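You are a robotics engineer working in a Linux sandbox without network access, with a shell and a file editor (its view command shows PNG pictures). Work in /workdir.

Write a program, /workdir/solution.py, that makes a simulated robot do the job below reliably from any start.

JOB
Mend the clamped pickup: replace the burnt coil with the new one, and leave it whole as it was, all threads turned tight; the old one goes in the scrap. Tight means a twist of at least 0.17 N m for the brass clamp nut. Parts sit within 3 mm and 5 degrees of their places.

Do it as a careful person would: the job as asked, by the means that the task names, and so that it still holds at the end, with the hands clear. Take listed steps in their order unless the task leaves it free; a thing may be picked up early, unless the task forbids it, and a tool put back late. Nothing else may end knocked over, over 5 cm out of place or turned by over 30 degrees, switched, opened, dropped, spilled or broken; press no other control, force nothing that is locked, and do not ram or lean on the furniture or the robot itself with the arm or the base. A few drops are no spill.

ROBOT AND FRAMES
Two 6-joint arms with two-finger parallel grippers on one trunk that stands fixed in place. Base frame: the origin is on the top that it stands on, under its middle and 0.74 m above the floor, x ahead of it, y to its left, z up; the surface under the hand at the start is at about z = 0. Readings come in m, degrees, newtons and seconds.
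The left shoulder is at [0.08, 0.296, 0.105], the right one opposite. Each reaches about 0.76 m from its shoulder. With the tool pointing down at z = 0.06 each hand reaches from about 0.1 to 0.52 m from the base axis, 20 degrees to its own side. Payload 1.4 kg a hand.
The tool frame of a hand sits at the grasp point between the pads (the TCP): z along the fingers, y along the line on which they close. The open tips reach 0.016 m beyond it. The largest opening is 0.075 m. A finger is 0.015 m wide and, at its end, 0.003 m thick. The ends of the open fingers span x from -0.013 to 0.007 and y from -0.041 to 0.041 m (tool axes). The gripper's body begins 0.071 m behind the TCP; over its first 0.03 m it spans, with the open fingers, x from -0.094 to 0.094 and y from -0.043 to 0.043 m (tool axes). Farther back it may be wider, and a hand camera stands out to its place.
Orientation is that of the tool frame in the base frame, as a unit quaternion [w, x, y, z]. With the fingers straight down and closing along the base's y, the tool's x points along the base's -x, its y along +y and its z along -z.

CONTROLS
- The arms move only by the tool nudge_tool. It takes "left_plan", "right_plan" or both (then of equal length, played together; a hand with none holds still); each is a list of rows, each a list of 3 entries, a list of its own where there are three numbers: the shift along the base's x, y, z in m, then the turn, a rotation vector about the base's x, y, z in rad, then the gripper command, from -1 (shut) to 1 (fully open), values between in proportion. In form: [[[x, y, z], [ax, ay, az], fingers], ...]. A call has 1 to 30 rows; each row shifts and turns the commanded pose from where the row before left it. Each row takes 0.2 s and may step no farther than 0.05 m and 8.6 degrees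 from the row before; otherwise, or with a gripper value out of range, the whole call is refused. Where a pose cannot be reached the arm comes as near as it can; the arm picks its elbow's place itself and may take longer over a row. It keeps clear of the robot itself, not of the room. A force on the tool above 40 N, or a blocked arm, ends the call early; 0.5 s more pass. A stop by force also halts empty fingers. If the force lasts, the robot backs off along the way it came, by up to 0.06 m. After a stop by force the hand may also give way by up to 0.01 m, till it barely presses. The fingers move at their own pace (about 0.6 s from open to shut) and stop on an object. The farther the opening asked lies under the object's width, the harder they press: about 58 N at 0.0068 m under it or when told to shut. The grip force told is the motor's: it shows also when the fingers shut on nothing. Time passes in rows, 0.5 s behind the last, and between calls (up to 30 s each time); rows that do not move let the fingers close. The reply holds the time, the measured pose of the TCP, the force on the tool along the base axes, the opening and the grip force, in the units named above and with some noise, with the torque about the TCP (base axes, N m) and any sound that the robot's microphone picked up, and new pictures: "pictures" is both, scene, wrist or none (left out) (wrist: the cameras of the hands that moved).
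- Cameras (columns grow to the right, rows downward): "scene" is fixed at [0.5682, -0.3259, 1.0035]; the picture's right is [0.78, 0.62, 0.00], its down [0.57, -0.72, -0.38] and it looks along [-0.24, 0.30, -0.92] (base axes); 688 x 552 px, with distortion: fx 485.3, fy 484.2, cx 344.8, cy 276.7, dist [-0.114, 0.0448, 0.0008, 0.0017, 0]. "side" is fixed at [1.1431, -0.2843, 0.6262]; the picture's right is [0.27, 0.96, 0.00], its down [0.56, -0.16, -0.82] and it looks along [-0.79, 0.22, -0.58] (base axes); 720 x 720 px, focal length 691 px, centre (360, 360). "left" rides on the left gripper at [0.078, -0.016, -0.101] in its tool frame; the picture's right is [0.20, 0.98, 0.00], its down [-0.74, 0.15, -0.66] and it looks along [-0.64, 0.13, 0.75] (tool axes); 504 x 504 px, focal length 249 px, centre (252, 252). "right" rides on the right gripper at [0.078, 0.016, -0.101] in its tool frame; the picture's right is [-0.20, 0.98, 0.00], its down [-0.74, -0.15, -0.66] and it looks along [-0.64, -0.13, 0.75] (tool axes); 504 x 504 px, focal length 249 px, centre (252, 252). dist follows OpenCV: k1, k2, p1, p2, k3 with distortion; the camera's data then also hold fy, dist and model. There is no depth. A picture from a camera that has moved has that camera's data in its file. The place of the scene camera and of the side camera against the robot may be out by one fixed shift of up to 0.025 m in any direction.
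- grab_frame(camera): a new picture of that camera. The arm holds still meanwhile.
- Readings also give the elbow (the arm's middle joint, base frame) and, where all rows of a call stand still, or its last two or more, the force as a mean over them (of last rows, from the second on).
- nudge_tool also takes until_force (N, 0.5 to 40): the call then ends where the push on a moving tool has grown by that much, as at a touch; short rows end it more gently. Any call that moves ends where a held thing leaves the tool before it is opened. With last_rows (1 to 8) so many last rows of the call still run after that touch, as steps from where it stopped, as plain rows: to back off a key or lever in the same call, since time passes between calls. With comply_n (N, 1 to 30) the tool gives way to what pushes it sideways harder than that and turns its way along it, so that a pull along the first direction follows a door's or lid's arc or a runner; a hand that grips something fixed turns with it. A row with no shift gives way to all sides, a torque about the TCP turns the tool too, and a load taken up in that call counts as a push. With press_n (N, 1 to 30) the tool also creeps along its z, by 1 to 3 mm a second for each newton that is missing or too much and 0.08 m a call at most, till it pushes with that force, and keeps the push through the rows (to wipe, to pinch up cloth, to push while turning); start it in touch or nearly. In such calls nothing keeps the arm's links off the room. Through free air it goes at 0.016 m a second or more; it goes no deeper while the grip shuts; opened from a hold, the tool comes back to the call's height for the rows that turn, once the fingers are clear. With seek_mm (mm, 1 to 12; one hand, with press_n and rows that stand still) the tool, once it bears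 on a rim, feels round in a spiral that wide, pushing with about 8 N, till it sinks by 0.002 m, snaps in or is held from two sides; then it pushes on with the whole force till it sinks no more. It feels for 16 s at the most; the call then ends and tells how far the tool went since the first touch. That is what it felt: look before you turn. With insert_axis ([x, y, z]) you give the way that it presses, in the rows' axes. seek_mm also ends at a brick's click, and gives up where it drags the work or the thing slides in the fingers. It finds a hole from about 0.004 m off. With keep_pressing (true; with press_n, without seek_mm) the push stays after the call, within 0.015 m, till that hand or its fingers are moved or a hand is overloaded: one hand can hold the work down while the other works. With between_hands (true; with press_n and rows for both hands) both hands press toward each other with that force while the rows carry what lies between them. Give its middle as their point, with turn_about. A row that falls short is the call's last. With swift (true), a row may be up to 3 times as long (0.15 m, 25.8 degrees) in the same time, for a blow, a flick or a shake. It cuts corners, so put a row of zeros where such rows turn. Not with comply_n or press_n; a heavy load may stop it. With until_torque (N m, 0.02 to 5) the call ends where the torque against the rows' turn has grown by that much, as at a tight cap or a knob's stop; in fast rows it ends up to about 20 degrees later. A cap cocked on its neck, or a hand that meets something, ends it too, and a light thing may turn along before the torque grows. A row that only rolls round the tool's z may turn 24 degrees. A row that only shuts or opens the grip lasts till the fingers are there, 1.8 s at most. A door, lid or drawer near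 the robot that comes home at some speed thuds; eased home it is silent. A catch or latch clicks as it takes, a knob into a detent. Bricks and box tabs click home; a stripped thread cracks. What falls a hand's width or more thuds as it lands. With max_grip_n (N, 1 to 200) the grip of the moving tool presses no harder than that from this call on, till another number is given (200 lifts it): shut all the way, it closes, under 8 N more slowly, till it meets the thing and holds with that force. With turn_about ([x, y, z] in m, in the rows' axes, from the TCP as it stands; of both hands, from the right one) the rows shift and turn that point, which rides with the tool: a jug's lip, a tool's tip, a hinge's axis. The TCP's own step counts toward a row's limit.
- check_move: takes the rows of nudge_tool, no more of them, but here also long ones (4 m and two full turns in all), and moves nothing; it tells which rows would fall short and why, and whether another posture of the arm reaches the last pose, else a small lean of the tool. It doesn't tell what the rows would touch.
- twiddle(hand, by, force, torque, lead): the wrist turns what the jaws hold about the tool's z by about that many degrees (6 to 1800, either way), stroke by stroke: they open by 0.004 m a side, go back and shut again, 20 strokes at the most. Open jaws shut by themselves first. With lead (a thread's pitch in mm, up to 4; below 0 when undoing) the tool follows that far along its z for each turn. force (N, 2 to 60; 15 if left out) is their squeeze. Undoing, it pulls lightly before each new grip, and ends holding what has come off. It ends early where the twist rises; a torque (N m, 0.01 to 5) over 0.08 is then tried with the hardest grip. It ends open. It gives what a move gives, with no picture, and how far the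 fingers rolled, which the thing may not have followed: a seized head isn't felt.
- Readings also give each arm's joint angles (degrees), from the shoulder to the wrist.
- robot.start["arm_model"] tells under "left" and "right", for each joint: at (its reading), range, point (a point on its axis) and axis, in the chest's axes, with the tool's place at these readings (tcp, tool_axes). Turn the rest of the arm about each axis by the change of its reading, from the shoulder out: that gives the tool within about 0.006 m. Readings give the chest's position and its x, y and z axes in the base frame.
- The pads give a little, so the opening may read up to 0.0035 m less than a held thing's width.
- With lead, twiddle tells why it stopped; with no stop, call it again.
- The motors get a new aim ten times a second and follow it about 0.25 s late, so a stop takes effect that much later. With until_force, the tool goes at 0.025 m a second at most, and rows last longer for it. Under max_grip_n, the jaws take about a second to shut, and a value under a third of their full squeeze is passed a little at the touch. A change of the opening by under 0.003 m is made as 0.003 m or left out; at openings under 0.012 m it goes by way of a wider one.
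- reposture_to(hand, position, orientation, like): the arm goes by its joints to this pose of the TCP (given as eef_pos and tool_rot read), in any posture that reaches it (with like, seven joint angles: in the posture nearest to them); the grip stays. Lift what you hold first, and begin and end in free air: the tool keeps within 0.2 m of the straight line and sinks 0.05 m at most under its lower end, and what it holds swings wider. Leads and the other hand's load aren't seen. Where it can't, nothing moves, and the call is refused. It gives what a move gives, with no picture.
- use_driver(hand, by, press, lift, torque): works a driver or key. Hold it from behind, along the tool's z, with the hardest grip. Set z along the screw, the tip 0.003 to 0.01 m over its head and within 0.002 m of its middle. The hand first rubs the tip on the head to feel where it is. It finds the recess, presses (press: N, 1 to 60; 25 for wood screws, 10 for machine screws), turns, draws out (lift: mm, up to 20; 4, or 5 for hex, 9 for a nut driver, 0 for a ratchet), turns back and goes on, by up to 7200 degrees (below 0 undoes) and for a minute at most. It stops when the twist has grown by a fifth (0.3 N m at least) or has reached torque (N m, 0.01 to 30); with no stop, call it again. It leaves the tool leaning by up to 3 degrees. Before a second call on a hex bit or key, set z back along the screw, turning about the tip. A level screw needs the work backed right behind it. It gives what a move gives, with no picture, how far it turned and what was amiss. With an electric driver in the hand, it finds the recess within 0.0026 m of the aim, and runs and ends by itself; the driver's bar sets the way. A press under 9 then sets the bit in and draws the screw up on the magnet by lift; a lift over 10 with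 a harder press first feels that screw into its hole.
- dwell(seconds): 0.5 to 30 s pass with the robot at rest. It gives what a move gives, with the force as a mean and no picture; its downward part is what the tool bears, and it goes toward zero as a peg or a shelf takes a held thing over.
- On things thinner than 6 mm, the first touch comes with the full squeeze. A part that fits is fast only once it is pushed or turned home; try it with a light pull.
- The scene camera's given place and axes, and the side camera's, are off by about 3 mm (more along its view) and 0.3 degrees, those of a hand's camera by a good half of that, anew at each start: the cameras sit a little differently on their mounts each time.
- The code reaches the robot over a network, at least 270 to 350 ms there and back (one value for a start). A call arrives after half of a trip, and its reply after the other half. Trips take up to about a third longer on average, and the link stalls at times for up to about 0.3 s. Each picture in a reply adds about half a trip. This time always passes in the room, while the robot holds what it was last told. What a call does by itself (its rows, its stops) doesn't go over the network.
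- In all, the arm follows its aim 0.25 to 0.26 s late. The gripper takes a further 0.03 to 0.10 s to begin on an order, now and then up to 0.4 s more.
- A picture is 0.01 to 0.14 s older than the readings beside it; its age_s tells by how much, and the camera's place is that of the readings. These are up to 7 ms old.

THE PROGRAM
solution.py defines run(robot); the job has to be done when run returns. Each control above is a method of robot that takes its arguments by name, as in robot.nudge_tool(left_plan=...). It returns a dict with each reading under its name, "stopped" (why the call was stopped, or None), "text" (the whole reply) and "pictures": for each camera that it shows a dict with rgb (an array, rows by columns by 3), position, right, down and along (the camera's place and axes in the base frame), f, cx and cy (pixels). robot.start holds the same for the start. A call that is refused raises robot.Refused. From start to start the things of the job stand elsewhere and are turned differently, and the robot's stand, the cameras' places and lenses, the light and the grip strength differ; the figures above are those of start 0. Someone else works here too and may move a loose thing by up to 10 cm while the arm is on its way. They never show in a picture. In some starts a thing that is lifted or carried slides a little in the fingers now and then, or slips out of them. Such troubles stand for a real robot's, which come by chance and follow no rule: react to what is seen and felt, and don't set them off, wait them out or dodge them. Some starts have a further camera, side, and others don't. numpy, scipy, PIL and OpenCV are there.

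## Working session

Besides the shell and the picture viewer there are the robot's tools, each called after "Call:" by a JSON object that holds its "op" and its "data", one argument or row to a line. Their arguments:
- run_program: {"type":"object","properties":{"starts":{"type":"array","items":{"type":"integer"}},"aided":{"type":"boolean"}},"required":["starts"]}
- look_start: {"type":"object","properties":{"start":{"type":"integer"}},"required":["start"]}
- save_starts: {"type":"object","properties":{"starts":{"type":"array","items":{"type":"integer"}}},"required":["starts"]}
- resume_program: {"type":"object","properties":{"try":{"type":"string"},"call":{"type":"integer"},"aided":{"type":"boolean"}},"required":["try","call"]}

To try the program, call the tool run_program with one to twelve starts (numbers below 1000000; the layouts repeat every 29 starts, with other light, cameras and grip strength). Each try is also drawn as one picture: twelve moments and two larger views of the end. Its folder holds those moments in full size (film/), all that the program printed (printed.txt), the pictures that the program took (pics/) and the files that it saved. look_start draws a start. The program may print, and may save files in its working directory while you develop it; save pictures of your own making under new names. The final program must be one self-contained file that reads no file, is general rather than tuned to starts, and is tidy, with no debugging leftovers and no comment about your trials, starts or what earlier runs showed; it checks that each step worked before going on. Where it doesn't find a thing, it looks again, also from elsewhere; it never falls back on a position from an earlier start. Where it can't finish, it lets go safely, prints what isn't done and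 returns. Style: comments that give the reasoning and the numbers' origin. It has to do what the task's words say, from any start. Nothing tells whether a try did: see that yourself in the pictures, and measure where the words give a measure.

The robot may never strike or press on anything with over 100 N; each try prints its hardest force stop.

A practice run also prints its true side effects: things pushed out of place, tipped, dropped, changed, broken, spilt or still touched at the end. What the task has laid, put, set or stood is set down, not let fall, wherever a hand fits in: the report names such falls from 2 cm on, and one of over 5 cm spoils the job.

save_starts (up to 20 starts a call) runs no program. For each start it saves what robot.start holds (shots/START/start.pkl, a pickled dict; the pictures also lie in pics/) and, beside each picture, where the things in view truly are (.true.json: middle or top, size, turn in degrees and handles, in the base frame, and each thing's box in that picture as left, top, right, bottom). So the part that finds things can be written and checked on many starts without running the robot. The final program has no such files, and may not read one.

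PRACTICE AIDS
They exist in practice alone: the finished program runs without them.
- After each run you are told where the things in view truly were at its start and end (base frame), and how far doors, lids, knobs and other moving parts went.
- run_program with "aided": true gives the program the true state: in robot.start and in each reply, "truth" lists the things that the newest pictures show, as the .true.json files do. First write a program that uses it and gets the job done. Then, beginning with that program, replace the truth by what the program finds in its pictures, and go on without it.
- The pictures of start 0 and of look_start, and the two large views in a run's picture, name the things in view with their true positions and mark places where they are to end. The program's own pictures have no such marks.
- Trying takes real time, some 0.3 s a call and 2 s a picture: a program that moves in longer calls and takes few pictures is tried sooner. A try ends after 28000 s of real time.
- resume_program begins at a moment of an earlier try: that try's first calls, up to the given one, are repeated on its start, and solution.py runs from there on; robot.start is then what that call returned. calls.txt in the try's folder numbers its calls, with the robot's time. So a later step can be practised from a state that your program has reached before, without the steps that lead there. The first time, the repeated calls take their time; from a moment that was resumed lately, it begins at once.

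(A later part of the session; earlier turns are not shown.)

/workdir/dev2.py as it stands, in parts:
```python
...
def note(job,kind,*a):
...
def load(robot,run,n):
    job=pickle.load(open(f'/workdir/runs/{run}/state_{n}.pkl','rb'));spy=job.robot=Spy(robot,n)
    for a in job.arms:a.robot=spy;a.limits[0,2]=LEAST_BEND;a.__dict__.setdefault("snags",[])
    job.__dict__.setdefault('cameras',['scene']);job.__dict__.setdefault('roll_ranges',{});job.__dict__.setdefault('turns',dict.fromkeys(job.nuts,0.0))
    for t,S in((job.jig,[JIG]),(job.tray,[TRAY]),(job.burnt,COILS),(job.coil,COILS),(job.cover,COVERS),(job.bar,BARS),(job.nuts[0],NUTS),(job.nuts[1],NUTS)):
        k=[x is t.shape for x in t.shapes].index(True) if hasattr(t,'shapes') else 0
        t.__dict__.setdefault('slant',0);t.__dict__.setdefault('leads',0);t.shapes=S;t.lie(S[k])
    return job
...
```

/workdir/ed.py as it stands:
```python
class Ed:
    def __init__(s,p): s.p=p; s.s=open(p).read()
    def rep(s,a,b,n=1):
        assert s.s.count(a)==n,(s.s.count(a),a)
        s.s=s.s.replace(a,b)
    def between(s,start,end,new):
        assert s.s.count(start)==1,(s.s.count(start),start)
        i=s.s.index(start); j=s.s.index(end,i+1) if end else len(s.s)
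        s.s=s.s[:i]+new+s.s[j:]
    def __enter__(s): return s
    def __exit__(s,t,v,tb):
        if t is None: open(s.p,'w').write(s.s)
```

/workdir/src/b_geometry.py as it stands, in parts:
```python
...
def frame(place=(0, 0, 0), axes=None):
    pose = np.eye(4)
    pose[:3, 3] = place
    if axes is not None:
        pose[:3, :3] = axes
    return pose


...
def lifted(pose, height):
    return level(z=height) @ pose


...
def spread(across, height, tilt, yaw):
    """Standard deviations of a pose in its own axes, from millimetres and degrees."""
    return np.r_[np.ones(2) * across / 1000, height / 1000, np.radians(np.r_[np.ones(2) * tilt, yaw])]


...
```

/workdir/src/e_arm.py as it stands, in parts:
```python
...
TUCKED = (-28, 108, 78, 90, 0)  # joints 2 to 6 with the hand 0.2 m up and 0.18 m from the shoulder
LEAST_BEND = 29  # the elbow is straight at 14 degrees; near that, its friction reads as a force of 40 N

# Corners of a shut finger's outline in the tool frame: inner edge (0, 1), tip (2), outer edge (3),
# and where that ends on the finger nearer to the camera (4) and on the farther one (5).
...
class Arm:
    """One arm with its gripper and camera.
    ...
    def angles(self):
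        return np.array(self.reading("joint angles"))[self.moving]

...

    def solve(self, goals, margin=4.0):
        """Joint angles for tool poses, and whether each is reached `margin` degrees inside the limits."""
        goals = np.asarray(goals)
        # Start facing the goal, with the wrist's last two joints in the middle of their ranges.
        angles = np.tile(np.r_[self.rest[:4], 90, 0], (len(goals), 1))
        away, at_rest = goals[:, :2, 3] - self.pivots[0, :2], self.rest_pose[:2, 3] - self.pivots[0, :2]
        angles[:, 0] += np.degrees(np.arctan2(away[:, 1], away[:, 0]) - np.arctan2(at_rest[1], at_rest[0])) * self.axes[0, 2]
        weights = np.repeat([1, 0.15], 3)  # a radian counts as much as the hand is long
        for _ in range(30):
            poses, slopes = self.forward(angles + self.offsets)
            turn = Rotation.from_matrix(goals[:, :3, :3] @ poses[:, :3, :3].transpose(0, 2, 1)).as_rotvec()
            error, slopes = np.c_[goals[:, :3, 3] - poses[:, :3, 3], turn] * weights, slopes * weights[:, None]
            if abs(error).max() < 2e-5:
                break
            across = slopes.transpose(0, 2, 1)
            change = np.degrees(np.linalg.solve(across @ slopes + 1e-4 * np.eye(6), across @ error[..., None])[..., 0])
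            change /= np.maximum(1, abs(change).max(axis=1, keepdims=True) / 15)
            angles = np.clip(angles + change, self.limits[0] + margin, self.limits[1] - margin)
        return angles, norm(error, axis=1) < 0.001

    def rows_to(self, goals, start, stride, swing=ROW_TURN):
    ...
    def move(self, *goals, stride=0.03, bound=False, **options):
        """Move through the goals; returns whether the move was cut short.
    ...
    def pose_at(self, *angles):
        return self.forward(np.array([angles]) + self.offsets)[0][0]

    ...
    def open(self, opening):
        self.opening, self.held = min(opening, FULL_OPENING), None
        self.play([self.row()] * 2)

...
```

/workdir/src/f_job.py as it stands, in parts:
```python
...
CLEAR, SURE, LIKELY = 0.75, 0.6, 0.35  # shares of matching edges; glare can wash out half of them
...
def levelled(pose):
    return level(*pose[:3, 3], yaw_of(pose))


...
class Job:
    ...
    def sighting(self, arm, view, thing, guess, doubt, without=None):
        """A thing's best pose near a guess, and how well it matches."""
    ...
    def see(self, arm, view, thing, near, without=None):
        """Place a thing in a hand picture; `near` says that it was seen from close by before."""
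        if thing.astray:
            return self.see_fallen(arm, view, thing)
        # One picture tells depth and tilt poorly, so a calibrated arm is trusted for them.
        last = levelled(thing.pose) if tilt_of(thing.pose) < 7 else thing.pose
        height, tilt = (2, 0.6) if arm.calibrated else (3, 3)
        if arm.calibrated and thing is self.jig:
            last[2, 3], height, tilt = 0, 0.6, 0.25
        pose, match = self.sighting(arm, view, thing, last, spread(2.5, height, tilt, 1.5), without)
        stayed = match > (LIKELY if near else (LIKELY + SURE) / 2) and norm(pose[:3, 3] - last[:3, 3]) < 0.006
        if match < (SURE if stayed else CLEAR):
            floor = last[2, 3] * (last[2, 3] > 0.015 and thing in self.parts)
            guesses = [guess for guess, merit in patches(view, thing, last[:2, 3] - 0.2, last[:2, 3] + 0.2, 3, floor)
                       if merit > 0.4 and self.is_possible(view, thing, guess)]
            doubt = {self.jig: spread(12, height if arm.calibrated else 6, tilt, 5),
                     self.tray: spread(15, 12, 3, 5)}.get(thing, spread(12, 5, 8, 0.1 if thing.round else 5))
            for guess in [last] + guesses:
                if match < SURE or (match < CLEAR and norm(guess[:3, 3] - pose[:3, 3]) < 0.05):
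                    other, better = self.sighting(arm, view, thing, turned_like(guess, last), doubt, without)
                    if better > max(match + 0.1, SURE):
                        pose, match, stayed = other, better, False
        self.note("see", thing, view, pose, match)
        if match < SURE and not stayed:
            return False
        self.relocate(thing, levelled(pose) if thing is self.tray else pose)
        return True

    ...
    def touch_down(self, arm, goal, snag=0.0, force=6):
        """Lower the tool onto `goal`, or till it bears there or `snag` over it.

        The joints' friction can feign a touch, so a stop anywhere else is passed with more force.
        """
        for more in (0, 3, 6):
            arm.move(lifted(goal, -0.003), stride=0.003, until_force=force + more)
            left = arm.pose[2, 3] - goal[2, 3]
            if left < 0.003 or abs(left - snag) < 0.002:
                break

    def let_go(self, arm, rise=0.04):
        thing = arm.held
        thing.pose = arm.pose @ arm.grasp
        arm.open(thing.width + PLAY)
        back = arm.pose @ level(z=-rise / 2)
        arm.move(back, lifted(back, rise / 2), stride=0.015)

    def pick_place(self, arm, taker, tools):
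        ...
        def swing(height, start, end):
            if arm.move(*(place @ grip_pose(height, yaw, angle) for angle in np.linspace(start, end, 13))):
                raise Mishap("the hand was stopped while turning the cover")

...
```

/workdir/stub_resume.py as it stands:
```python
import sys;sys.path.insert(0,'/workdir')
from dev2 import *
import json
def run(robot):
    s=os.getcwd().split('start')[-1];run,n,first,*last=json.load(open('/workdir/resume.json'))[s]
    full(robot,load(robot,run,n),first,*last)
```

```bash
cd /workdir && cat src/b_geometry.py src/d_vision.py
```

```text
# ---------------------------------------------------------------- frames
# Poses are 4 x 4 matrices, lengths are in metres, and angles are in degrees unless
# they belong to a rotation vector.

inv, norm = np.linalg.inv, np.linalg.norm
UP = np.array([0.0, 0.0, 1.0])


def rotation(vector):
    return Rotation.from_rotvec(vector).as_matrix()


def rotation_vector(matrix):
    return Rotation.from_matrix(matrix[..., :3, :3]).as_rotvec()


def frame(place=(0, 0, 0), axes=None):
    pose = np.eye(4)
    pose[:3, 3] = place
    if axes is not None:
        pose[:3, :3] = axes
    return pose


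def level(x=0.0, y=0.0, z=0.0, yaw=0.0):
    return frame((x, y, z), rotation(UP * np.radians(yaw)))


def lifted(pose, height):
    return level(z=height) @ pose


def moved(pose, points):
    return np.asarray(points) @ pose[:3, :3].T + pose[:3, 3]


def twist(six):
    return frame(six[:3], rotation(six[3:]))


def untwist(pose):
    return np.r_[pose[:3, 3], rotation_vector(pose)]


def yaw_of(pose):
    return np.degrees(np.arctan2(pose[1, 0], pose[0, 0]))


def tilt_of(pose):
    return np.degrees(np.arccos(np.clip(pose[2, 2], -1, 1)))


def wrapped(angle, period=360):
    return (angle + period / 2) % period - period / 2


def spread(across, height, tilt, yaw):
    """Standard deviations of a pose in its own axes, from millimetres and degrees."""
    return np.r_[np.ones(2) * across / 1000, height / 1000, np.radians(np.r_[np.ones(2) * tilt, yaw])]


def steps(reach, step):
    return np.arange(-(reach // step), reach // step + 1) * step


def grid(*axes):
    return np.stack(np.meshgrid(*axes, indexing="ij"), axis=-1)


# ---------------------------------------------------------------- shapes

class Block:
    """An upright prism with a rounded rectangle for its outline; a flat mark if it has no height.

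    `edges` names the edges that show well in pictures: (t)op rim, (b)ottom rim, (s)ides.
    A block without any is only a bounding box.
    """

    def __init__(self, length, width, corner, bottom, top, x=0.0, y=0.0, fillet=0.0, edges="tb"):
        self.bottom, self.top, self.fillet, self.edges = bottom, top, fillet, edges
        self.centre, self.size = np.array([x, y]), np.array([length, width])
        half = self.size / 2 - corner
        points, normals = [], []
        for quarter, signs in enumerate(((1, 1), (-1, 1), (-1, -1), (1, -1))):
            count = max(3, round(corner / 0.001)) if corner else 0
            for angle in (quarter + (np.arange(count) + 0.5) / max(count, 1)) * np.pi / 2:
                normals.append(np.array([np.cos(angle), np.sin(angle)]))
                points.append(half * signs + corner * normals[-1])
            normal = np.array(((0, 1), (-1, 0), (0, -1), (1, 0))[quarter], float)
            side = 2 * half[quarter % 2]
            count = round(side / 0.002)
            for along in (np.arange(count) + 0.5) / max(count, 1) * side:
                normals.append(normal)
                points.append(half * signs + corner * normal + along * np.array([-normal[1], normal[0]]))
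        self.points = np.c_[np.array(points) + self.centre, np.zeros(len(points))]
        self.normals = np.c_[np.array(normals), np.zeros(len(points))]
        angles = np.arange(16) * np.pi / 8
        around = np.c_[np.cos(angles), np.sin(angles)]
        self.planes = np.r_[np.c_[around, np.zeros(16)], [UP, -UP]]
        self.offsets = np.r_[abs(around) @ half + corner + around @ self.centre, top, -bottom]

    def outline(self, eye):
        """Points on the edges that face the eye, and the edges' directions there."""
        facing = np.sum((eye - self.points) * self.normals, axis=1) > 0
        tangents = np.cross(UP, self.normals)
        points, directions = [np.zeros((0, 3))], [np.zeros((0, 3))]
        if "t" in self.edges:
            # A rounded rim shows where the ray grazes it, or half way round on the near side.
            core = self.points + self.top * UP - self.fillet * (self.normals + UP)
            out = np.where(facing[:, None], self.normals + UP, np.cross(tangents, eye - core))
            shown = facing | (eye[2] > self.top)
            points.append((core + self.fillet * out / norm(out, axis=1, keepdims=True))[shown])
            directions.append(tangents[shown])
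        if "b" in self.edges:
            shown = facing | (eye[2] < self.bottom)
            points.append(self.points[shown] + self.bottom * UP)
            directions.append(-tangents[shown])
        if "s" in self.edges:
            radius, away = self.size[0] / 2, eye[:2] - self.centre
            heights = np.arange(self.bottom + 0.002, self.top - 0.001, 0.002)
            for sign in (-1, 1) if norm(away) > 2 * radius else ():
                angle = np.arctan2(away[1], away[0]) + sign * np.arccos(radius / norm(away))
                flank = self.centre + radius * np.array([np.cos(angle), np.sin(angle)])
                points.append(np.c_[np.tile(flank, (len(heights), 1)), heights])
                directions.append(np.tile(-sign * UP, (len(heights), 1)))
        return np.vstack(points), np.vstack(directions)

    def hides(self, eye, points, margin):
        """Which of the points lie behind this block, grown by `margin`."""
        if self.top == self.bottom or not self.edges:
            return np.zeros(len(points), bool)
        slope = (points - eye) @ self.planes.T
        reach = (self.offsets + margin - self.planes @ eye) / np.where(slope == 0, 1e-12, slope)
        return np.where(slope < 0, reach, 0).max(axis=1) < np.where(slope >= 0, reach, 1).min(axis=1)

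    def headroom(self, points):
        """Height of the points over this block, taken 4 mm too wide."""
        over = (abs(points[..., :2] - self.centre) < self.size / 2 + 0.004).all(axis=-1)
        return np.where(over, points[..., 2] - self.top, np.inf)


class Wire:
    """A chain of straight edges that hides nothing."""

    def __init__(self, corners):
        pairs = list(zip(corners[:-1], corners[1:]))
        pieces = [np.linspace(a, b, 3 + int(norm(b - a) / 0.002))[1:-1] for a, b in pairs]
        self.points = np.vstack(pieces)
        self.directions = np.vstack([np.tile((b - a) / norm(b - a), (len(piece), 1))
                                     for (a, b), piece in zip(pairs, pieces)])

    def outline(self, eye):
        return self.points, self.directions

    def hides(self, eye, points, margin):
        return np.zeros(len(points), bool)


class Placed:
    """A block set at a pose."""

    def __init__(self, block, pose):
        self.block, self.pose, self.back = block, pose, inv(pose)

    def outline(self, eye):
        points, directions = self.block.outline(moved(self.back, eye))
        return moved(self.pose, points), directions @ self.pose[:3, :3].T

    def hides(self, eye, points, margin):
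        return self.block.hides(moved(self.back, eye), moved(self.back, points), margin)

    def headroom(self, points):
        return self.block.headroom(moved(self.back, points))


def placed(shape, pose):
    return [Placed(block, pose) for block in shape]


def disc(diameter, bottom, top=None, x=0.0, edges="t", fillet=0.0):
    return Block(diameter, diameter, diameter / 2, bottom, bottom if top is None else top, x, 0.0, fillet, edges)


def on_side(block):
    """The shape of a block that lies on its long side."""
    length, width = block.size
    return [Block(length, block.top, 0, 0, width, edges=""),
            Placed(block, frame((0, block.top / 2, width / 2), rotation([np.pi / 2, 0, 0])))]


def outline_of(shape, pose, eye, others=()):
    """The edge points of a shape, in its own frame, that neither it nor the other blocks hide."""
    own_eye = moved(inv(pose), eye)
    pieces = [block.outline(own_eye) for block in shape]
    points, directions = (np.vstack(arrays) for arrays in zip(*pieces))
    owner = np.repeat(np.arange(len(shape)), [len(piece[0]) for piece in pieces])
    hidden = np.zeros(len(points), bool)
    for index, block in enumerate(shape):
        hidden |= block.hides(own_eye, points, -0.0005) & (owner != index)
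    for block in others:
        hidden |= block.hides(eye, moved(pose, points), 0.0005)
    return points[~hidden], directions[~hidden]


# ---------------------------------------------------------------- seeing

EDGE_DIRECTIONS = 12
STRONG_EDGE = 12.0  # grey levels a pixel; the grain and the mat's mottle stay under about 8
GLARE = 225  # the cameras' white lies between 235 and 255


def camera_pose(picture):
    left, _, right = np.linalg.svd(np.array([picture["right"], picture["down"], picture["along"]], float).T)
    return frame(picture["position"], left @ right)


class View:
    """A picture with the pose that its camera is believed to have had."""

    def __init__(self, picture, pose):
        self.image, self.pose = picture["rgb"].astype(np.float32), pose
        self.focal = np.array([picture["f"], picture.get("fy", picture["f"])])
        self.centre = np.array([picture["cx"], picture["cy"]]) - 0.5
        self.distortion = picture.get("dist")
        self.clear = np.pad(np.ones(np.array(self.image.shape[:2]) - 6, np.uint8), 3)

    def pixels(self, points):
        local = moved(inv(self.pose), points)
        flat = np.clip(local[..., :2] / np.maximum(local[..., 2:], 1e-3), -1.5, 1.5)
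        if self.distortion is not None:
            k1, k2, p1, p2, k3 = self.distortion
            x, y = flat[..., :1], flat[..., 1:]
            r = x * x + y * y
            skew = [2 * p1 * x * y + p2 * (r + 2 * x * x), p1 * (r + 2 * y * y) + 2 * p2 * x * y]
            flat = flat * (1 + r * (k1 + r * (k2 + r * k3))) + np.concatenate(skew, axis=-1)
        return flat * self.focal + self.centre

    def cells(self, points):
        """Row and column of each point; what is out of the picture falls on its blanked border."""
        pixels = np.clip(np.rint(self.pixels(points)), 0, np.array(self.clear.shape[::-1]) - 1).astype(int)
        return pixels[..., 1], pixels[..., 0]

    def blank(self, polygon):
        corners = np.rint(self.pixels(polygon)).astype(np.int32)
        cv2.fillPoly(self.clear, [corners], 0)
        cv2.polylines(self.clear, [corners], True, 0, 7)

    def trace(self, pose, points, directions):
        """Pixels of edge points, with the edges' unit normals there."""
        pixels = self.pixels(moved(pose, points))
        along = self.pixels(moved(pose, points + 1e-4 * directions)) - pixels
        return pixels, along[:, ::-1] * [-1, 1] / (norm(along, axis=1, keepdims=True) + 1e-12)

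    def nearest_edges(self, pixels, normals, reach):
        """Distance along each normal to the likeliest edge within `reach` pixels, and its strength."""
        offsets = steps(reach + 1, 0.5)
        line = pixels[:, None] + offsets[:, None] * normals[:, None]
        profile = 0
        for side in (-1, 0, 1):
            places = (line + side * (normals[:, ::-1] * [1, -1])[:, None]).astype(np.float32)
            profile += cv2.remap(self.image, places, None, cv2.INTER_CUBIC, borderMode=cv2.BORDER_REPLICATE) / 3
        slope = norm(profile[:, 2:] - profile[:, :-2], axis=2)
        before, here, after, offsets = slope[:, :-2], slope[:, 1:-1], slope[:, 2:], offsets[2:-2]
        merit = (here >= before) * (here > after) * np.minimum(here, 80) ** 0.7 * np.exp(-(offsets / reach) ** 2)
        best = np.arange(len(pixels)), merit.argmax(axis=1)
        bend = np.minimum(before[best] - 2 * here[best] + after[best], -1e-6)
        found = merit[best] > 0
        return (offsets[best[1]] + 0.25 * (before[best] - after[best]) / bend) * found, here[best] * found

    @cached_property
    def edge_maps(self):
        """For each direction, how surely an edge with that normal passes near each pixel."""
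        smooth = cv2.GaussianBlur(self.image, (0, 0), 1)
        right, down = cv2.Sobel(smooth, -1, 1, 0) / 8, cv2.Sobel(smooth, -1, 0, 1) / 8
        angles = np.arange(EDGE_DIRECTIONS, dtype=np.float32) * np.pi / EDGE_DIRECTIONS
        maps = np.array([norm(right * np.cos(angle) + down * np.sin(angle), axis=2) for angle in angles])
        maps = np.clip((maps - 2) / 10, 0, 1) * (maps / (maps.max(axis=0) + 1e-6)) ** 8
        maps = np.array([cv2.GaussianBlur(cv2.dilate(one, np.ones((3, 3))), (0, 0), 1.5) for one in maps])
        return np.where(self.clear, maps, 0.25)

    @cached_property
    def colours(self):
        """Log of red and of blue over green, and the brightness, each against the green mat's."""
        image = cv2.GaussianBlur(self.image, (0, 0), 0.8) + 4
        red, blue = np.log(image[..., 0] / image[..., 1]), np.log(image[..., 2] / image[..., 1])
        light = image.max(axis=2)
        # Colour casts run from blue to yellow, so they leave the sum of the two nearly alone.
        mat = (red + blue < -0.11) & (abs(red - blue) < 0.22) & (red < -0.02) & (light > 50)
        if mat.sum() < 2000:
            return red + 0.11, blue + 0.09, light / 130
        return red - np.median(red[mat]), blue - np.median(blue[mat]), light / np.median(light[mat])

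    def share(self, colour, points):
        """Whether each point has the colour (1 or 0); not a number where it is out of sight."""
        cells = self.cells(points)
        return np.where(self.clear[cells], colour(*(layer[cells] for layer in self.colours)), np.nan)


def likely_poses(view, shape, guess, doubt, others=(), count=4):
    """Try a grid of poses within two standard deviations and keep those with most edges in place."""
    pixel = norm(guess[:3, 3] - view.pose[:3, 3]) / view.focal[0]
    step = max(3 * pixel, doubt[:2].min() / 9)
    shifts = grid(*map(steps, 2 * doubt[:3], (step, step, 2 * step))).reshape(-1, 3) @ guess[:3, :3].T
    turns = grid(*map(steps, 2 * doubt[3:], np.radians((7, 5, 3.5)))).reshape(-1, 3)
    points, directions = outline_of(shape, guess, view.pose[:3, 3], others)
    found = []
    for turn in turns if len(points) else ():
        pose = guess @ frame(axes=rotation(turn))
        few = slice(None, None, 1 + len(points) // 100)
        _, normals = view.trace(pose, points[few], directions[few])
        bins = np.rint(np.arctan2(normals[:, 1], normals[:, 0]) / np.pi * EDGE_DIRECTIONS).astype(int)
        rows, columns = view.cells(moved(pose, points[few]) + shifts[:, None])
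        merit = view.edge_maps[bins % EDGE_DIRECTIONS, rows, columns].mean(axis=1)
        found.append((merit.max(), frame(shifts[merit.argmax()]) @ pose))
    return [pose for _, pose in sorted(found, key=lambda pair: -pair[0])[:count]]


def fit(view, shape, start, guess, doubt, others=(), reaches=(6, 4, 3, 2, 1.5, 1.5)):
    """Pull a shape's edges onto the picture's; returns the pose and the share of edges that match."""
    pose = start
    for reach in reaches:
        points, directions = outline_of(shape, pose, view.pose[:3, 3], others)
        seen = view.clear[view.cells(moved(pose, points))] > 0
        if seen.sum() < max(15, 0.25 * len(points)):
            return pose, 0.0
        points = points[seen]
        pixels, normals = view.trace(pose, points, directions[seen])
        gaps, strength = view.nearest_edges(pixels, normals, reach)
        slopes = np.stack([np.sum((view.pixels(moved(pose @ twist(1e-5 * axis), points)) - pixels) * normals, axis=1)
                           for axis in np.eye(6)], axis=1) / 1e-5
        strayed, change = untwist(inv(guess) @ pose), np.zeros(6)
        for _ in range(6):
            weights = np.clip((strength - 8) / 30, 0, 1) / (1 + ((gaps - slopes @ change) / (0.3 * reach)) ** 2) ** 2
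            change = np.linalg.solve(slopes.T * weights @ slopes + np.diag(doubt ** -2.0),
                                     slopes.T @ (weights * gaps) - strayed / doubt ** 2)
        pose = pose @ twist(change)
    return pose, np.mean((abs(gaps - slopes @ change) < 1) & (strength > STRONG_EDGE))


def locate(view, shape, guess, doubt, others=()):
    starts = [guess] + likely_poses(view, shape, guess, doubt, others)
    return max((fit(view, shape, start, guess, doubt, others) for start in starts), key=lambda pair: pair[1])


def colour_match(view, thing, pose):
    """How much more of the thing's colour shows just inside its top rim than just outside."""
    block = thing.shape[0]
    inside, outside = (view.share(thing.colour, moved(pose, block.points + UP * block.top + gap * block.normals))
                       for gap in (-0.003, 0.005))
    return max(0, np.nansum(inside - outside)) / max(10, np.isfinite(inside - outside).sum())


def is_phantom(view, thing, pose, blocks):
    """Whether a fit lacks the thing's colour, or the blocks' edges that it should hide show through it."""
    eye = view.pose[:3, 3]
    top = grid(steps(thing.length / 2 - 0.003, 0.002), steps(thing.width / 2 - 0.003, 0.002), thing.height)
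    top = moved(pose, top.reshape(-1, 3))
    # Glare can wash out all of a thing's colour, but against the blocks it may as well be theirs.
    washed_out = np.median(view.image[view.cells(top)], axis=1) > GLARE
    washed_out &= ~np.any([block.hides(eye, 2 * top - eye, 0.004) for block in blocks], axis=0)
    hidden = np.any([block.hides(eye, top, 0.002) for block in blocks], axis=0)
    coloured = np.maximum(view.share(thing.colour, top), washed_out)[~hidden]
    if np.nansum(coloured) <= 0.2 * np.isfinite(coloured).sum():
        return True
    points, directions = outline_of(blocks, np.eye(4), eye)
    behind = np.any([block.hides(eye, points, -0.002) for block in placed(thing.shape, pose)], axis=0)
    behind &= view.clear[view.cells(points)] > 0
    if behind.sum() < 20:
        return False
    gaps, strength = view.nearest_edges(*view.trace(np.eye(4), points[behind], directions[behind]), 2)
    return np.mean((abs(gaps) < 1) & (strength > STRONG_EDGE)) > 0.5


def patches(view, thing, low, high, count, floor=0.0):
    """Level poses between two corners where a patch of the thing's size and colour lies at height `floor`."""
    cell, ring = 0.004, 0.014
    points = grid(np.arange(low[0], high[0], cell), np.arange(low[1], high[1], cell), floor + thing.height)[:, :, 0]
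    foreign = np.nan_to_num(view.share(not_bench, points), nan=0.5).astype(np.float32)
    own = np.nan_to_num(view.share(thing.colour, points), nan=0.2).astype(np.float32)
    window = grid(*[steps(thing.length / 2 + 2 * ring, cell)] * 2, 0)[:, :, 0]
    yaws, merits = np.arange(0, 1 if thing.round else 180, 7.5), []
    for yaw in yaws:
        outside = (abs(moved(level(yaw=-yaw), window))[..., :2] - [thing.length / 2, thing.width / 2]).max(axis=2)
        box, border = outside < 0, (outside > cell) & (outside < cell + ring)
        merits.append(cv2.filter2D(0.6 * own + 0.4 * foreign, -1, box / box.sum())
                      - cv2.filter2D(0.4 * own + 0.3 * foreign, -1, border / border.sum()))
    best, merit, found = np.argmax(merits, axis=0), np.max(merits, axis=0), []
    for _ in range(count):
        index = np.unravel_index(merit.argmax(), merit.shape)
        found.append((level(*points[index][:2], floor, yaws[best[index]]), merit[index]))
        merit[norm(points - points[index], axis=2) < 0.6 * thing.length] = -1
    return found
```

```bash
cd /workdir && python3 elbows.py 2>&1 | sort -k2 -n
```

```text
layout 0 right jig [ 119.3 -136.7] strokes: out 392 back -25 j2 -28 | overlook out 395 back 11 | mat to y=465
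layout 1 left jig [205.6  51.3] strokes: out 334 back 39 j2 -12 | overlook out 279 back 69 | mat to y=465
layout 2 left jig [290.8 218.7] strokes: out 312 back 44 j2 -8 | overlook out 306 back 41 | mat to y=820
layout 3 left jig [253.3 352. ] strokes: out 324 back -25 j2 -24 | overlook out 298 back 3 | mat to y=785
layout 5 left jig [195.3 111.8] strokes: out 382 back 5 j2 -23 | overlook out 337 back 33 | mat to y=740
layout 7 right jig [ 184.2 -118.9] strokes: out 398 back -11 j2 -28 | overlook out 337 back 32 | mat to y=455
layout 8 right jig [ 179.2 -134. ] strokes: out 379 back 19 j2 -22 | overlook out 358 back 28 | mat to y=450
layout 9 left jig [193.  206.5] strokes: out 342 back -9 j2 -20 | overlook out 370 back -29 | mat to y=740
layout 13 left jig [240.5 123.6] strokes: out 304 back 54 j2 -6 | overlook out 312 back 51 | mat to y=765
layout 16 left jig [216.6 246.1] strokes: out 322 back 23 j2 -13 | overlook out 353 back -50 | mat to y=715
layout 17 right jig [ 259.9 -178. ] strokes: out 347 back 14 j2 -17 | overlook out 310 back 34 | mat to y=410
layout 18 left jig [251.8 269.9] strokes: out 348 back -13 j2 -21 | overlook out 324 back -2 | mat to y=775
layout 19 left jig [202.8 154.6] strokes: out 387 back -46 j2 -30 | overlook out 355 back 2 | mat to y=635
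layout 20 left jig [182.5 210.8] strokes: out 355 back 11 j2 -18 | overlook out 365 back -14 | mat to y=870
layout 21 left jig [213.7 214.6] strokes: out 347 back -38 j2 -27 | overlook out 354 back -5 | mat to y=800
layout 22 left jig [238.1 192.1] strokes: out 330 back -8 j2 -20 | overlook out 330 back 8 | mat to y=745
layout 23 left jig [160.4 206.1] strokes: out 367 back 7 j2 -21 | overlook out 399 back -48 | mat to y=535
layout 24 left jig [164.3 141.8] strokes: out 408 back 4 j2 -29 | overlook out 364 back 5 | mat to y=665
layout 25 left jig [228. 298.] strokes: out 320 back -53 j2 -30 | overlook out 323 back -34 | mat to y=760
layout 26 left jig [245.1 247.2] strokes: out 330 back -12 j2 -21 | overlook out 331 back -4 | mat to y=855
```

```bash
cd /workdir && grep -n "leant on" runs/053_start233/log.txt | cut -c1-420 | head -8; grep -c "leant on" runs/*/log.txt | grep -v ":0"; cat lean233.py
```

```text
324:[295] f<cross<travel t=699.3 l p=[144.5 111.2 119.3] F=[2.1, -1.5, 0.4] M=[0.04, 0.01, 0.03] w=0.0352 j7=78.3 el=139.8 the left forearm leant on something, up to 129 N hardest press of base, trunk or arm so far: 128 N stops so far: 1 stopped in row 13 (left hand): the arm was blocked (forearm on something outside); the commanded pose is now the measured one
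326:[297] f<cross<go_home t=705.1 l p=[232.8 263.1 202.1] F=[-1.5, -0.3, -1.6] M=[0.0, -0.03, 0.03] w=0.0352 j7=0.2 el=107.6 the left forearm leant on something, up to 5 N hardest press of base, trunk or arm so far: 128 N stops so far: 1
runs/046_start204/log.txt:8
runs/053_start233/log.txt:2
import sys,json;sys.path.insert(0,'/workdir')
from dev2 import *
class R: start=None
import glob
n=sorted(int(f.split('_')[-1][:-4]) for f in glob.glob('runs/053_start233/state_*'))
n=[k for k in n if k<290][-1]
job=load(R(),'053_start233',n);arm=job.arm;arm.is_clear=lambda *a:True
print('pivots',arm.pivots*1000,'rest',arm.rest)
def links(arm,a):
    P=np.eye(4);out=[]
    for axis,pivot,turn in zip(arm.axes,arm.pivots,np.radians(a-arm.rest)):
        out.append(moved(P,pivot));L=frame(axes=rotation(axis*turn));L[:3,3]=pivot-L[:3,:3]@pivot;P=P@L
    return np.array(out+[(P@arm.rest_pose)[:3,3]])
part=job.coil;part.astray=True;part.lie(part.shapes[1])
part.pose=job.jig.pose@inv(level(0.203,0.214,0,-88.5))@twist(np.r_[0.1985,0.1549,0.0539,np.radians([41.4,3,1.7])])
goal=part.pose@job.best_grip(arm,part);print(vec(goal),tilt_of(goal))
for h in (0,0.05):
    a,ok=arm.solve([lifted(goal,h)],0);print(a,ok);print(links(arm,a[0])*1000)
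print('other grips')
part.grip=None
for k in range(4):
    goal=part.pose@job.best_grip(arm,part);arm.snags+= [goal]*5
    a,ok=arm.solve([lifted(goal,.05)],0);print(a,ok,tilt_of(goal));print(links(arm,a[0])[2:]*1000)
print('route')
arm.snags=[];goal=part.pose@job.best_grip(arm,part);arm.snags+=[goal]*5;goal=part.pose@job.best_grip(arm,part)
a0=arm.solve([job.jig.pose@grip_pose(0.11,y) for y in range(0,360,30)])[0];a0=a0[abs(a0[:,5]-9.3).argmin()]
Arm.angles=property(lambda s:a0);Arm.pose=property(lambda s:s.pose_at(*a0))
for a in arm.solve(arm.route(lifted(goal,0.05),TRAVEL),0)[0]: print(a,links(arm,a)[[2,-1]].ravel()*1000,links(arm,a+arm.offsets)[2]*1000)
```

```bash
cd /workdir && grep -n "leant on" runs/046_start204/log.txt | cut -c1-380; python3 lean233.py 2>&1 | tail -40
```

```text
138:[281] cross<travel<run t=590.2 l p=[  99.9 -154.5   79.8] F=[-2.8, 7.0, -0.9] M=[0.08, 0.01, -0.04] w=0.0226 j7=49.1 el=42.4 left hand out of reach, approached as far as the arm can: row 11 (row 11: the arm would meet the other arm; short by 0.019 m and 0.0 degrees) the left forearm leant on something, up to 7 N
139:[282] run<<module><_run_code t=592.1 l p=[ 101.2 -155.2   66. ] F=[-1.8, 7.4, -0.3] M=[0.01, 0.0, 0.03] w=0.0226 j7=49.1 el=44.4 the left forearm leant on something, up to 40 N hardest press of base, trunk or arm so far: 45 N stops so far: 1 stopped in row 6 (left hand): the arm was blocked (forearm on the other arm); the commanded pose is now the measured one
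140:[283] open<let_go<run t=593.6 l p=[ 101.7 -153.    65.8] F=[-0.6, 5.9, -0.2] M=[0.12, 0.05, -0.05] w=0.0465 j7=49.3 el=44.1 the right upper arm leant on something, up to 8 N hardest press of base, trunk or arm so far: 45 N stops so far: 1
141:[284] let_go<run<<module> t=594.8 l p=[ 101.3 -147.9   75.5] F=[-0.9, 7.7, -1.9] M=[0.21, 0.05, 0.03] w=0.0465 j7=49.2 el=40.1 left hand out of reach, approached as far as the arm can: row 2 (row 2: the arm would meet the other arm; short by 0.007 m and 0.0 degrees) the right upper arm leant on something, up to 7 N hardest press of base, trunk or arm so far: 45 N stops so f
142:[285] clear_hands<run<<module> t=596.9 l p=[  99.7 -124.   107.2] F=[1.2, -3.7, 1.2] M=[0.02, 0.02, 0.06] w=0.0465 j7=48.7 el=51.8 the left forearm leant on something, up to 6 N hardest press of base, trunk or arm so far: 45 N stops so far: 1
191:[338] cross<travel<clasp t=665.9 l p=[ 107.  -153.9   77.6] F=[-2.0, 5.9, -0.5] M=[0.05, 0.01, 0.0] w=0.0465 j7=48.6 el=41.1 the left forearm leant on something, up to 6 N hardest press of base, trunk or arm so far: 45 N stops so far: 1
194:[341] settle<clasp<take t=669.1 l p=[ 109.5 -153.9   70.8] F=[2.0, 3.1, 5.5] M=[0.13, 0.05, -0.03] w=0.0465 j7=49.3 el=42.3 left hand out of reach, approached as far as the arm can: row 2 (row 2: the arm would meet the other arm; short by 0.009 m and 2.0 degrees) the left forearm leant on something, up to 20 N hardest press of base, trunk or arm so far: 45 N stops so far: 1
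196:[342] clear_hands<recover<attempt t=671.2 l p=[ 104.  -129.7   95. ] F=[0.9, -3.1, 1.4] M=[-0.04, 0.04, -0.02] w=0.0465 j7=49.3 el=49.9 the left forearm leant on something, up to 17 N hardest press of base, trunk or arm so far: 45 N stops so far: 1
other grips
[[ 92.9 -42.5 143.9  49.1 116.8 -54. ]] [ True] 138.34259282394845
[[ 67.9 458.3 299.8]
 [ 55.3 206.6 309.9]
 [ 51.8 135.8 265. ]
 [ 68.6 153.8 218.1]
 [158.  122.2 117.6]]
[[ 53.7 -56.1 147.7  49.2  92.8  93.4]] [ True] 138.34259282394845
[[-57.9 460.7 252.3]
 [ 87.9 261.9 305.5]
 [133.7 199.5 273.1]
 [130.2 207.2 220.9]
 [150.8 115.6 119.5]]
[[104.3  -7.2 129.5  69.  138.7 -18.4]] [ True] 128.98557963430994
[[ 63.3 312.9 367.1]
 [  4.2  81.1 287. ]
 [ -1.8  57.5 206.7]
 [ 34.6  92.8 191.5]
 [152.6 120.3 125.2]]
[[ 16.5 -34.2 144.9  52.7  42.9  54.3]] [ True] 131.67823419858368
[[-63.1 336.5 323.6]
 [177.  265.3 293. ]
 [233.5 248.5 233.4]
 [196.5 232.5 199.1]
 [155.8 119.1 131.4]]
route
[58.   7.1 96.4 75.4 88.5 15.9] [ 88.  255.3 367.1 188.   64.8 127.4] [ 88.2 255.  367.1]
[ 57.6   1.8 101.9  72.   88.9  22.3] [ 75.2 276.  369.  181.4  71.5 126.9] [ 75.4 275.8 369. ]
[ 57.2  -3.5 107.1  68.9  89.2  28.8] [ 62.1 296.7 368.7 175.   77.9 126.3] [ 62.3 296.5 368.7]
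[ 56.9  -8.8 112.1  66.1  89.6  35.2] [ 48.8 317.2 366.1 169.2  83.9 125.6] [ 49.  316.9 366.1]
[ 56.5 -14.1 116.8  63.6  89.9  41.7] [ 35.4 337.2 361.2 163.9  89.4 125. ] [ 35.6 337.  361.2]
[ 56.2 -19.5 121.2  61.3  90.3  48.2] [ 22.1 356.7 354.  159.2  94.4 124.3] [ 22.2 356.4 354.1]
[ 55.8 -24.8 125.5  59.2  90.6  54.6] [  8.9 375.3 344.8 155.3  98.9 123.7] [  9.1 375.  344.9]
[ 55.5 -30.2 129.5  57.3  91.   61.1] [ -3.9 392.9 333.4 152.3 102.9 123. ] [ -3.7 392.7 333.6]
[ 55.1 -35.4 133.4  55.5  91.4  67.6] [-16.2 409.3 320.2 150.1 106.4 122.3] [-16.  409.1 320.4]
[ 54.8 -40.7 137.1  53.9  91.7  74. ] [-27.8 424.4 305.3 148.8 109.4 121.6] [-27.7 424.3 305.4]
[ 54.4 -45.9 140.7  52.3  92.1  80.5] [-38.8 438.1 288.8 148.5 111.9 120.9] [-38.7 437.9 289. ]
[ 54.1 -51.1 144.3  50.8  92.4  86.9] [-48.8 450.2 271.  149.1 114.  120.2] [-48.7 450.1 271.3]
[ 53.7 -56.1 147.7  49.2  92.8  93.4] [-58.  460.7 252.3 150.8 115.6 119.5] [-57.9 460.5 252.5]
[ 53.7 -56.1 147.7  49.2  92.8  93.4] [-57.9 460.7 252.3 150.8 115.6 119.5] [-57.8 460.5 252.5]
```

```bash
cd /workdir && python3 - <<'E'
import pickle,cv2,numpy as np
ims=[]
for s in (0,1,7,17,23,24):
    st=pickle.load(open(f'shots/{s}/start.pkl','rb'))
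    p=st['pictures']
    im=p['side']['rgb'] if 'side' in p else p['scene']['rgb']
    ims.append(cv2.resize(im[...,::-1],(520,480)))
cv2.imwrite('m1.png',np.vstack([np.hstack(ims[:3]),np.hstack(ims[3:])]))
E
```

```text
(no output)
```

View /workdir/m1.png

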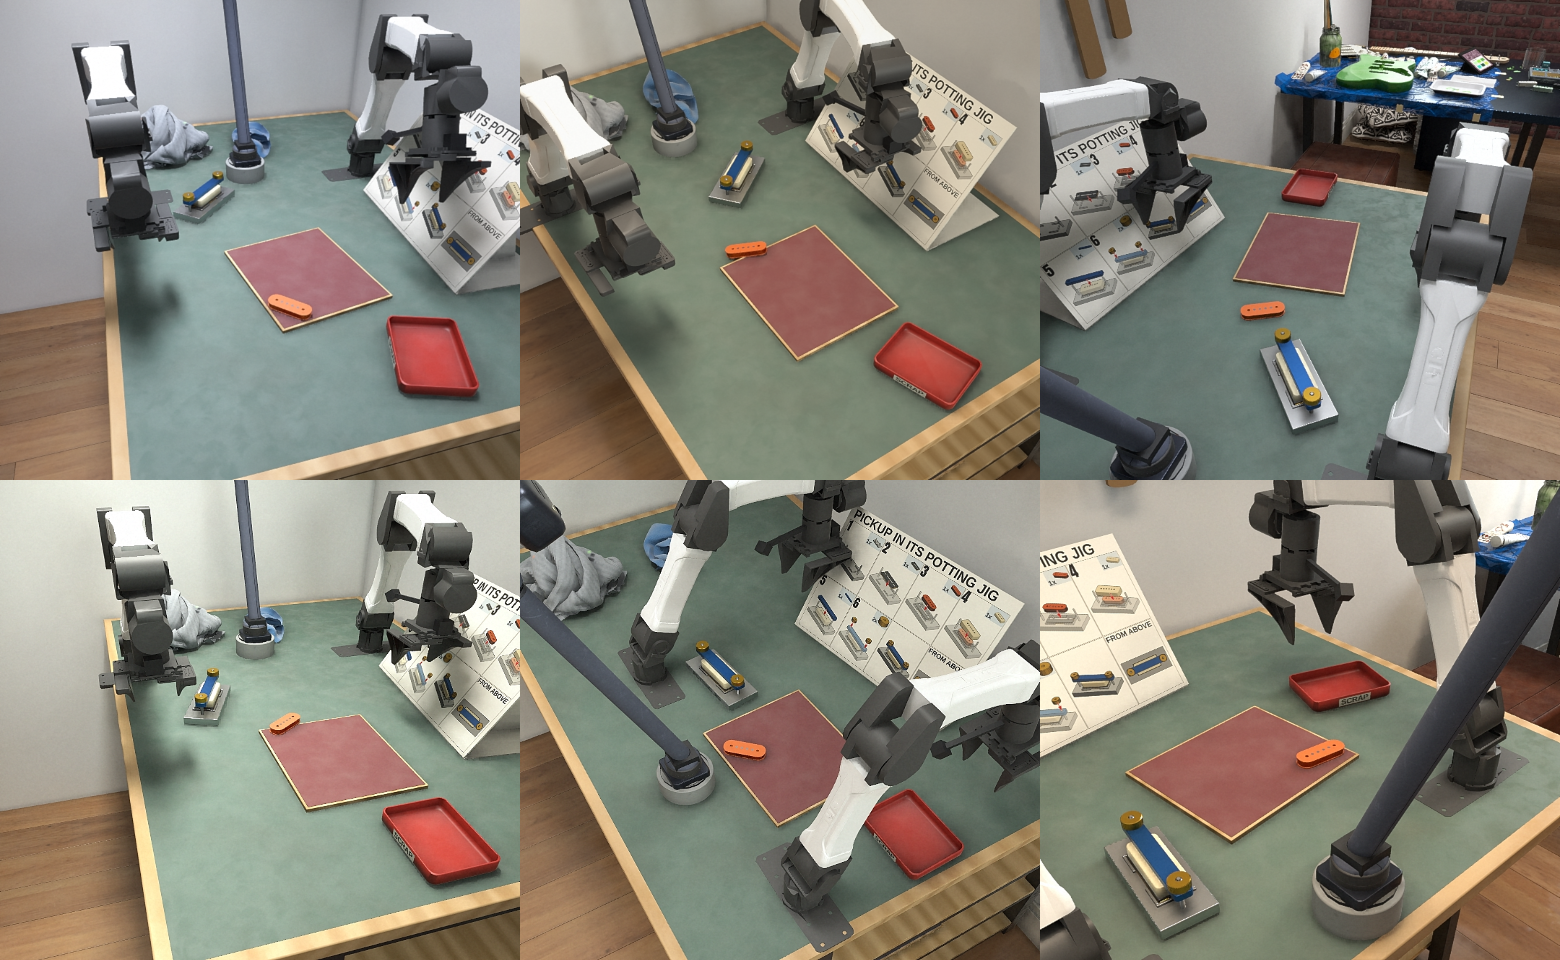

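```bash
cd /workdir && python3 - <<'E'
from ed import Ed
with Ed('src/e_arm.py') as e:
    e.rep('''LEAST_BEND = 29  # the elbow is straight at 14 degrees; near that, its friction reads as a force of 40 N
''','''LEAST_BEND = 29  # the elbow is straight at 14 degrees; near that, its friction reads as a force of 40 N
ELBOW_SWING = 0.12  # a wall may run along the bench's edge, 0.18 m from a shoulder, and the elbow is 0.1 m thick
''')
    e.rep('''    def solve(self, goals, margin=4.0):
        """Joint angles for tool poses, and whether each is reached `margin` degrees inside the limits."""
''','''    def elbows(self, angles):
        """The elbow's place for rows of joint angles."""
        places = self.pivots[2]
        for joint in (1, 0):
            turns = np.radians(angles - self.rest)[:, joint, None] * self.axes[joint]
            places = Rotation.from_rotvec(turns).apply(places - self.pivots[joint]) + self.pivots[joint]
        return places

    def solve(self, goals, margin=4.0):
        """Joint angles for tool poses, and whether each is reached with room to spare.

        That is `margin` degrees inside the joints' limits, and as many millimetres inside the elbow's swing.
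        """
''')
    e.rep('''        return angles, norm(error, axis=1) < 0.001
''','''        widest = np.maximum(abs(self.pivots[0, 1]) + ELBOW_SWING - margin / 1000, abs(goals[:, 1, 3]))
        return angles, (norm(error, axis=1) < 0.001) & (abs(self.elbows(angles)[:, 1]) < widest)
''')
with Ed('src/f_job.py') as e:
    e.rep('''        for more in (0, 3, 6):
            arm.move(lifted(goal, -0.003), stride=0.003, until_force=force + more)
            left = arm.pose[2, 3] - goal[2, 3]
            if left < 0.003 or abs(left - snag) < 0.002:
                break
''','''        for more in (0, 3, 6):
            stopped = arm.move(lifted(goal, -0.003), stride=0.003, until_force=force + more)
            left = arm.pose[2, 3] - goal[2, 3]
            if not stopped or left < 0.003 or abs(left - snag) < 0.002:
                break
''')
    e.rep('''        arm.move(back, lifted(back, rise / 2), stride=0.015)
''','''        arm.move(back, lifted(back, rise / 2), stride=0.015, bound=True)
''')
    e.rep('''        self.note("see", thing, view, pose, match)
        if match < SURE and not stayed:
            return False
''','''        if thing is self.tray:  # its floor's edges look like its rim from farther off, so try it nearer
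            sight = (view.pose - pose)[:3, 3] / norm((view.pose - pose)[:3, 3])
            nearer = [self.sighting(arm, view, thing, frame(gap * sight) @ levelled(pose), spread(6, 4, 3, 2)) for gap in (0.012, 0.024)]
            pose, match = max([(pose, match), *nearer], key=lambda pair: pair[1])
        self.note("see", thing, view, pose, match)
        if match < SURE and not stayed:
            return False
''')
E
sed -n '/054_start232/p' resume.json; cat resume.json; grep -n "touch_down\|let_go" runs/054_start232/log.txt | tail -8 | cut -c1-330; python3 - <<'E'
import sys;sys.path.insert(0,'/workdir')
from dev2 import *
for s in range(29):
    st=pickle.load(open(f'/workdir/shots/{s}/start.pkl','rb'))
    class R: start=st
    out=[]
    for side in ('left','right'):
        a=Arm(R,side)
        e=a.elbows(a.angles[None])[0]
        ok=a.solve([a.pose_at(*a.home),a.pose_at(a.home[0],*TUCKED)],0)[1]
        out.append((side,(e-st[side+'_elbow'])*1000,ok,round(a.pivots[0,1],3)))
    print(s,*out)
E
```

```text
{"232":["054_start232",929,12]}
{"232":["054_start232",929,12]}
661:[599] f<touch_down<slip_on t=1157.1 r p=[ 71.  -73.3  81.1] F=[0.3, -1.1, -0.2] M=[0.01, 0.08, -0.01] w=0.0238 j7=36.4 el=120.3 stopped in row 6 (right hand): the force on the tool changed by as much as was asked; the commanded pose now lies on the row's line, as far along as the tool got
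665:[601] f<open<let_go t=1159.4 r p=[ 71.  -73.2  81.2] F=[0.0, 0.2, -1.1] M=[0.02, 0.02, 0.02] w=0.0468 j7=36.4 el=120.3
666:[602] f<let_go<put_on t=1160.8 r p=[ 70.5 -73.8  99.6] F=[0.3, 0.8, -0.8] M=[0.02, 0.03, 0.03] w=0.0468 j7=36.3 el=116.6
1084:[958] f<touch_down<scrap t=1819.5 l p=[699.6 100.6  41.4] F=[3.8, -1.1, 5.6] M=[-0.02, 0.14, -0.06] w=0.0293 j7=-87.2 el=40.3
1085:[959] f<touch_down<scrap t=1821.7 l p=[699.2 100.5  39.5] F=[2.7, -1.4, 10.1] M=[0.02, 0.15, 0.0] w=0.0293 j7=-87.2 el=41.5
1086:[960] f<touch_down<scrap t=1823.8 l p=[699.6 101.   37.6] F=[-3.5, 0.7, 9.5] M=[0.05, 0.01, -0.02] w=0.0293 j7=-87.3 el=40.0
1087:[961] f<open<let_go t=1825.2 l p=[704.8  99.   43.4] F=[-2.8, 1.6, 10.7] M=[0.0, 0.1, 0.03] w=0.0515 j7=-87.5 el=39.1
1088:[962] f<let_go<scrap t=1827.5 l p=[656.2 113.1  66.1] F=[-1.5, 1.2, -0.9] M=[0.01, -0.05, -0.02] w=0.0523 j7=-86.3 el=47.9
0 ('left', array([ 0.3, -0.1, -0.1]), array([ True,  True]), np.float64(0.3)) ('right', array([-0.5, -0.6,  0.2]), array([ True,  True]), np.float64(-0.3))
1 ('left', array([-0.3, -0.2,  0.1]), array([ True,  True]), np.float64(0.3)) ('right', array([ 0.3, -0.3,  0.3]), array([ True,  True]), np.float64(-0.3))
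2 ('left', array([-0.6,  0.4,  0.6]), array([ True,  True]), np.float64(0.3)) ('right', array([-0.5, -0.7, -0.2]), array([ True,  True]), np.float64(-0.3))
3 ('left', array([ 0.3,  0.2, -0. ]), array([ True,  True]), np.float64(0.3)) ('right', array([ 0. , -0.6, -0.7]), array([ True,  True]), np.float64(-0.3))
4 ('left', array([-0.2,  0.4, -0.1]), array([ True,  True]), np.float64(0.3)) ('right', array([-0.3,  0.5, -0.2]), array([ True,  True]), np.float64(-0.3))
5 ('left', array([ 0.3,  0.3, -0.4]), array([ True,  True]), np.float64(0.3)) ('right', array([ 0.3, -0.1, -0.7]), array([ True,  True]), np.float64(-0.3))
6 ('left', array([-0.4, -0.2,  0.2]), array([ True,  True]), np.float64(0.3)) ('right', array([ 0.2, -0.4, -0.5]), array([ True,  True]), np.float64(-0.3))
7 ('left', array([ 0.2, -0.1,  0.5]), array([ True,  True]), np.float64(0.3)) ('right', array([-0.2, -0.6, -0.1]), array([ True,  True]), np.float64(-0.3))
8 ('left', array([-0.2, -0.2, -0.2]), array([ True,  True]), np.float64(0.3)) ('right', array([ 0.1,  0.7, -0.5]), array([ True,  True]), np.float64(-0.3))
9 ('left', array([-0.4,  0.3, -0.3]), array([ True,  True]), np.float64(0.3)) ('right', array([-0.3, -0.2, -0.5]), array([ True,  True]), np.float64(-0.3))
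10 ('left', array([ 0.3,  0.5, -0.3]), array([ True,  True]), np.float64(0.3)) ('right', array([ 0.2,  0.6, -0.5]), array([ True,  True]), np.float64(-0.3))
11 ('left', array([-0.2, -0.5,  0.3]), array([ True,  True]), np.float64(0.3)) ('right', array([ 0.2, -0.4,  0.5]), array([ True,  True]), np.float64(-0.3))
12 ('left', array([-0.6,  0.6,  0.4]), array([ True,  True]), np.float64(0.3)) ('right', array([-0.4, -0.3, -0.3]), array([ True,  True]), np.float64(-0.3))
13 ('left', array([-0.5,  0.3,  0.2]), array([ True,  True]), np.float64(0.3)) ('right', array([-0.2, -0.5, -0.3]), array([ True,  True]), np.float64(-0.3))
14 ('left', array([-0.5,  0.4, -0.5]), array([ True,  True]), np.float64(0.3)) ('right', array([-0.3,  0.3, -0.5]), array([ True,  True]), np.float64(-0.3))
15 ('left', array([-0.2, -0.1,  0.4]), array([ True,  True]), np.float64(0.3)) ('right', array([-0.1, -0.3, -0.1]), array([ True,  True]), np.float64(-0.3))
16 ('left', array([-0. ,  0.1, -0.4]), array([ True,  True]), np.float64(0.3)) ('right', array([ 0.1, -0.4, -0.5]), array([ True,  True]), np.float64(-0.3))
17 ('left', array([-0. , -0.4,  0.4]), array([ True,  True]), np.float64(0.3)) ('right', array([-0.3, -0.7, -0.2]), array([ True,  True]), np.float64(-0.3))
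18 ('left', array([-0.4,  0.6, -0.4]), array([ True,  True]), np.float64(0.3)) ('right', array([-0.1,  0.4, -0.9]), array([ True,  True]), np.float64(-0.3))
19 ('left', array([-0.3,  0.3, -0.1]), array([ True,  True]), np.float64(0.3)) ('right', array([-0.2,  0.6, -0.2]), array([ True,  True]), np.float64(-0.3))
20 ('left', array([-0.2,  0.7, -0.7]), array([ True,  True]), np.float64(0.3)) ('right', array([ 0. , -0.2, -0.6]), array([ True,  True]), np.float64(-0.3))
21 ('left', array([-0. ,  0.5,  0.6]), array([ True,  True]), np.float64(0.3)) ('right', array([-0.4,  0.6, -0.2]), array([ True,  True]), np.float64(-0.3))
22 ('left', array([-0.2,  0.1, -0.4]), array([ True,  True]), np.float64(0.3)) ('right', array([-0.2, -0.6, -0.2]), array([ True,  True]), np.float64(-0.3))
23 ('left', array([-0.5,  0.3,  0.4]), array([ True,  True]), np.float64(0.3)) ('right', array([ 0.1, -0.6, -0.3]), array([ True,  True]), np.float64(-0.3))
24 ('left', array([-0.2,  0.3,  0.3]), array([ True,  True]), np.float64(0.3)) ('right', array([-0.7, -0.5,  0.5]), array([ True,  True]), np.float64(-0.3))
25 ('left', array([-0.1,  0.6, -0.3]), array([ True,  True]), np.float64(0.3)) ('right', array([ 0.3, -0.5,  0.4]), array([ True,  True]), np.float64(-0.3))
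26 ('left', array([-0.3,  0.6,  0.2]), array([ True,  True]), np.float64(0.3)) ('right', array([-0.4, -0.3, -0.1]), array([ True,  True]), np.float64(-0.3))
27 ('left', array([-0.3,  0.3,  0. ]), array([ True,  True]), np.float64(0.3)) ('right', array([-0.2, -0.3, -0.2]), array([ True,  True]), np.float64(-0.3))
28 ('left', array([-0.3, -0.4, -0.4]), array([ True,  True]), np.float64(0.3)) ('right', array([-0.1, -0.6, -0.3]), array([ True,  True]), np.float64(-0.3))
```

```bash
cd /workdir && python3 - <<'E'
from ed import Ed
with Ed('src/e_arm.py') as e:
    e.rep('''(abs(self.elbows(angles)[:, 1]) < widest)''','''(abs(self.elbows(angles + self.offsets)[:, 1]) < widest)''')
E
cp stub_resume.py solution.py; cat resume.json
```

```text
{"232":["054_start232",929,12]}
```

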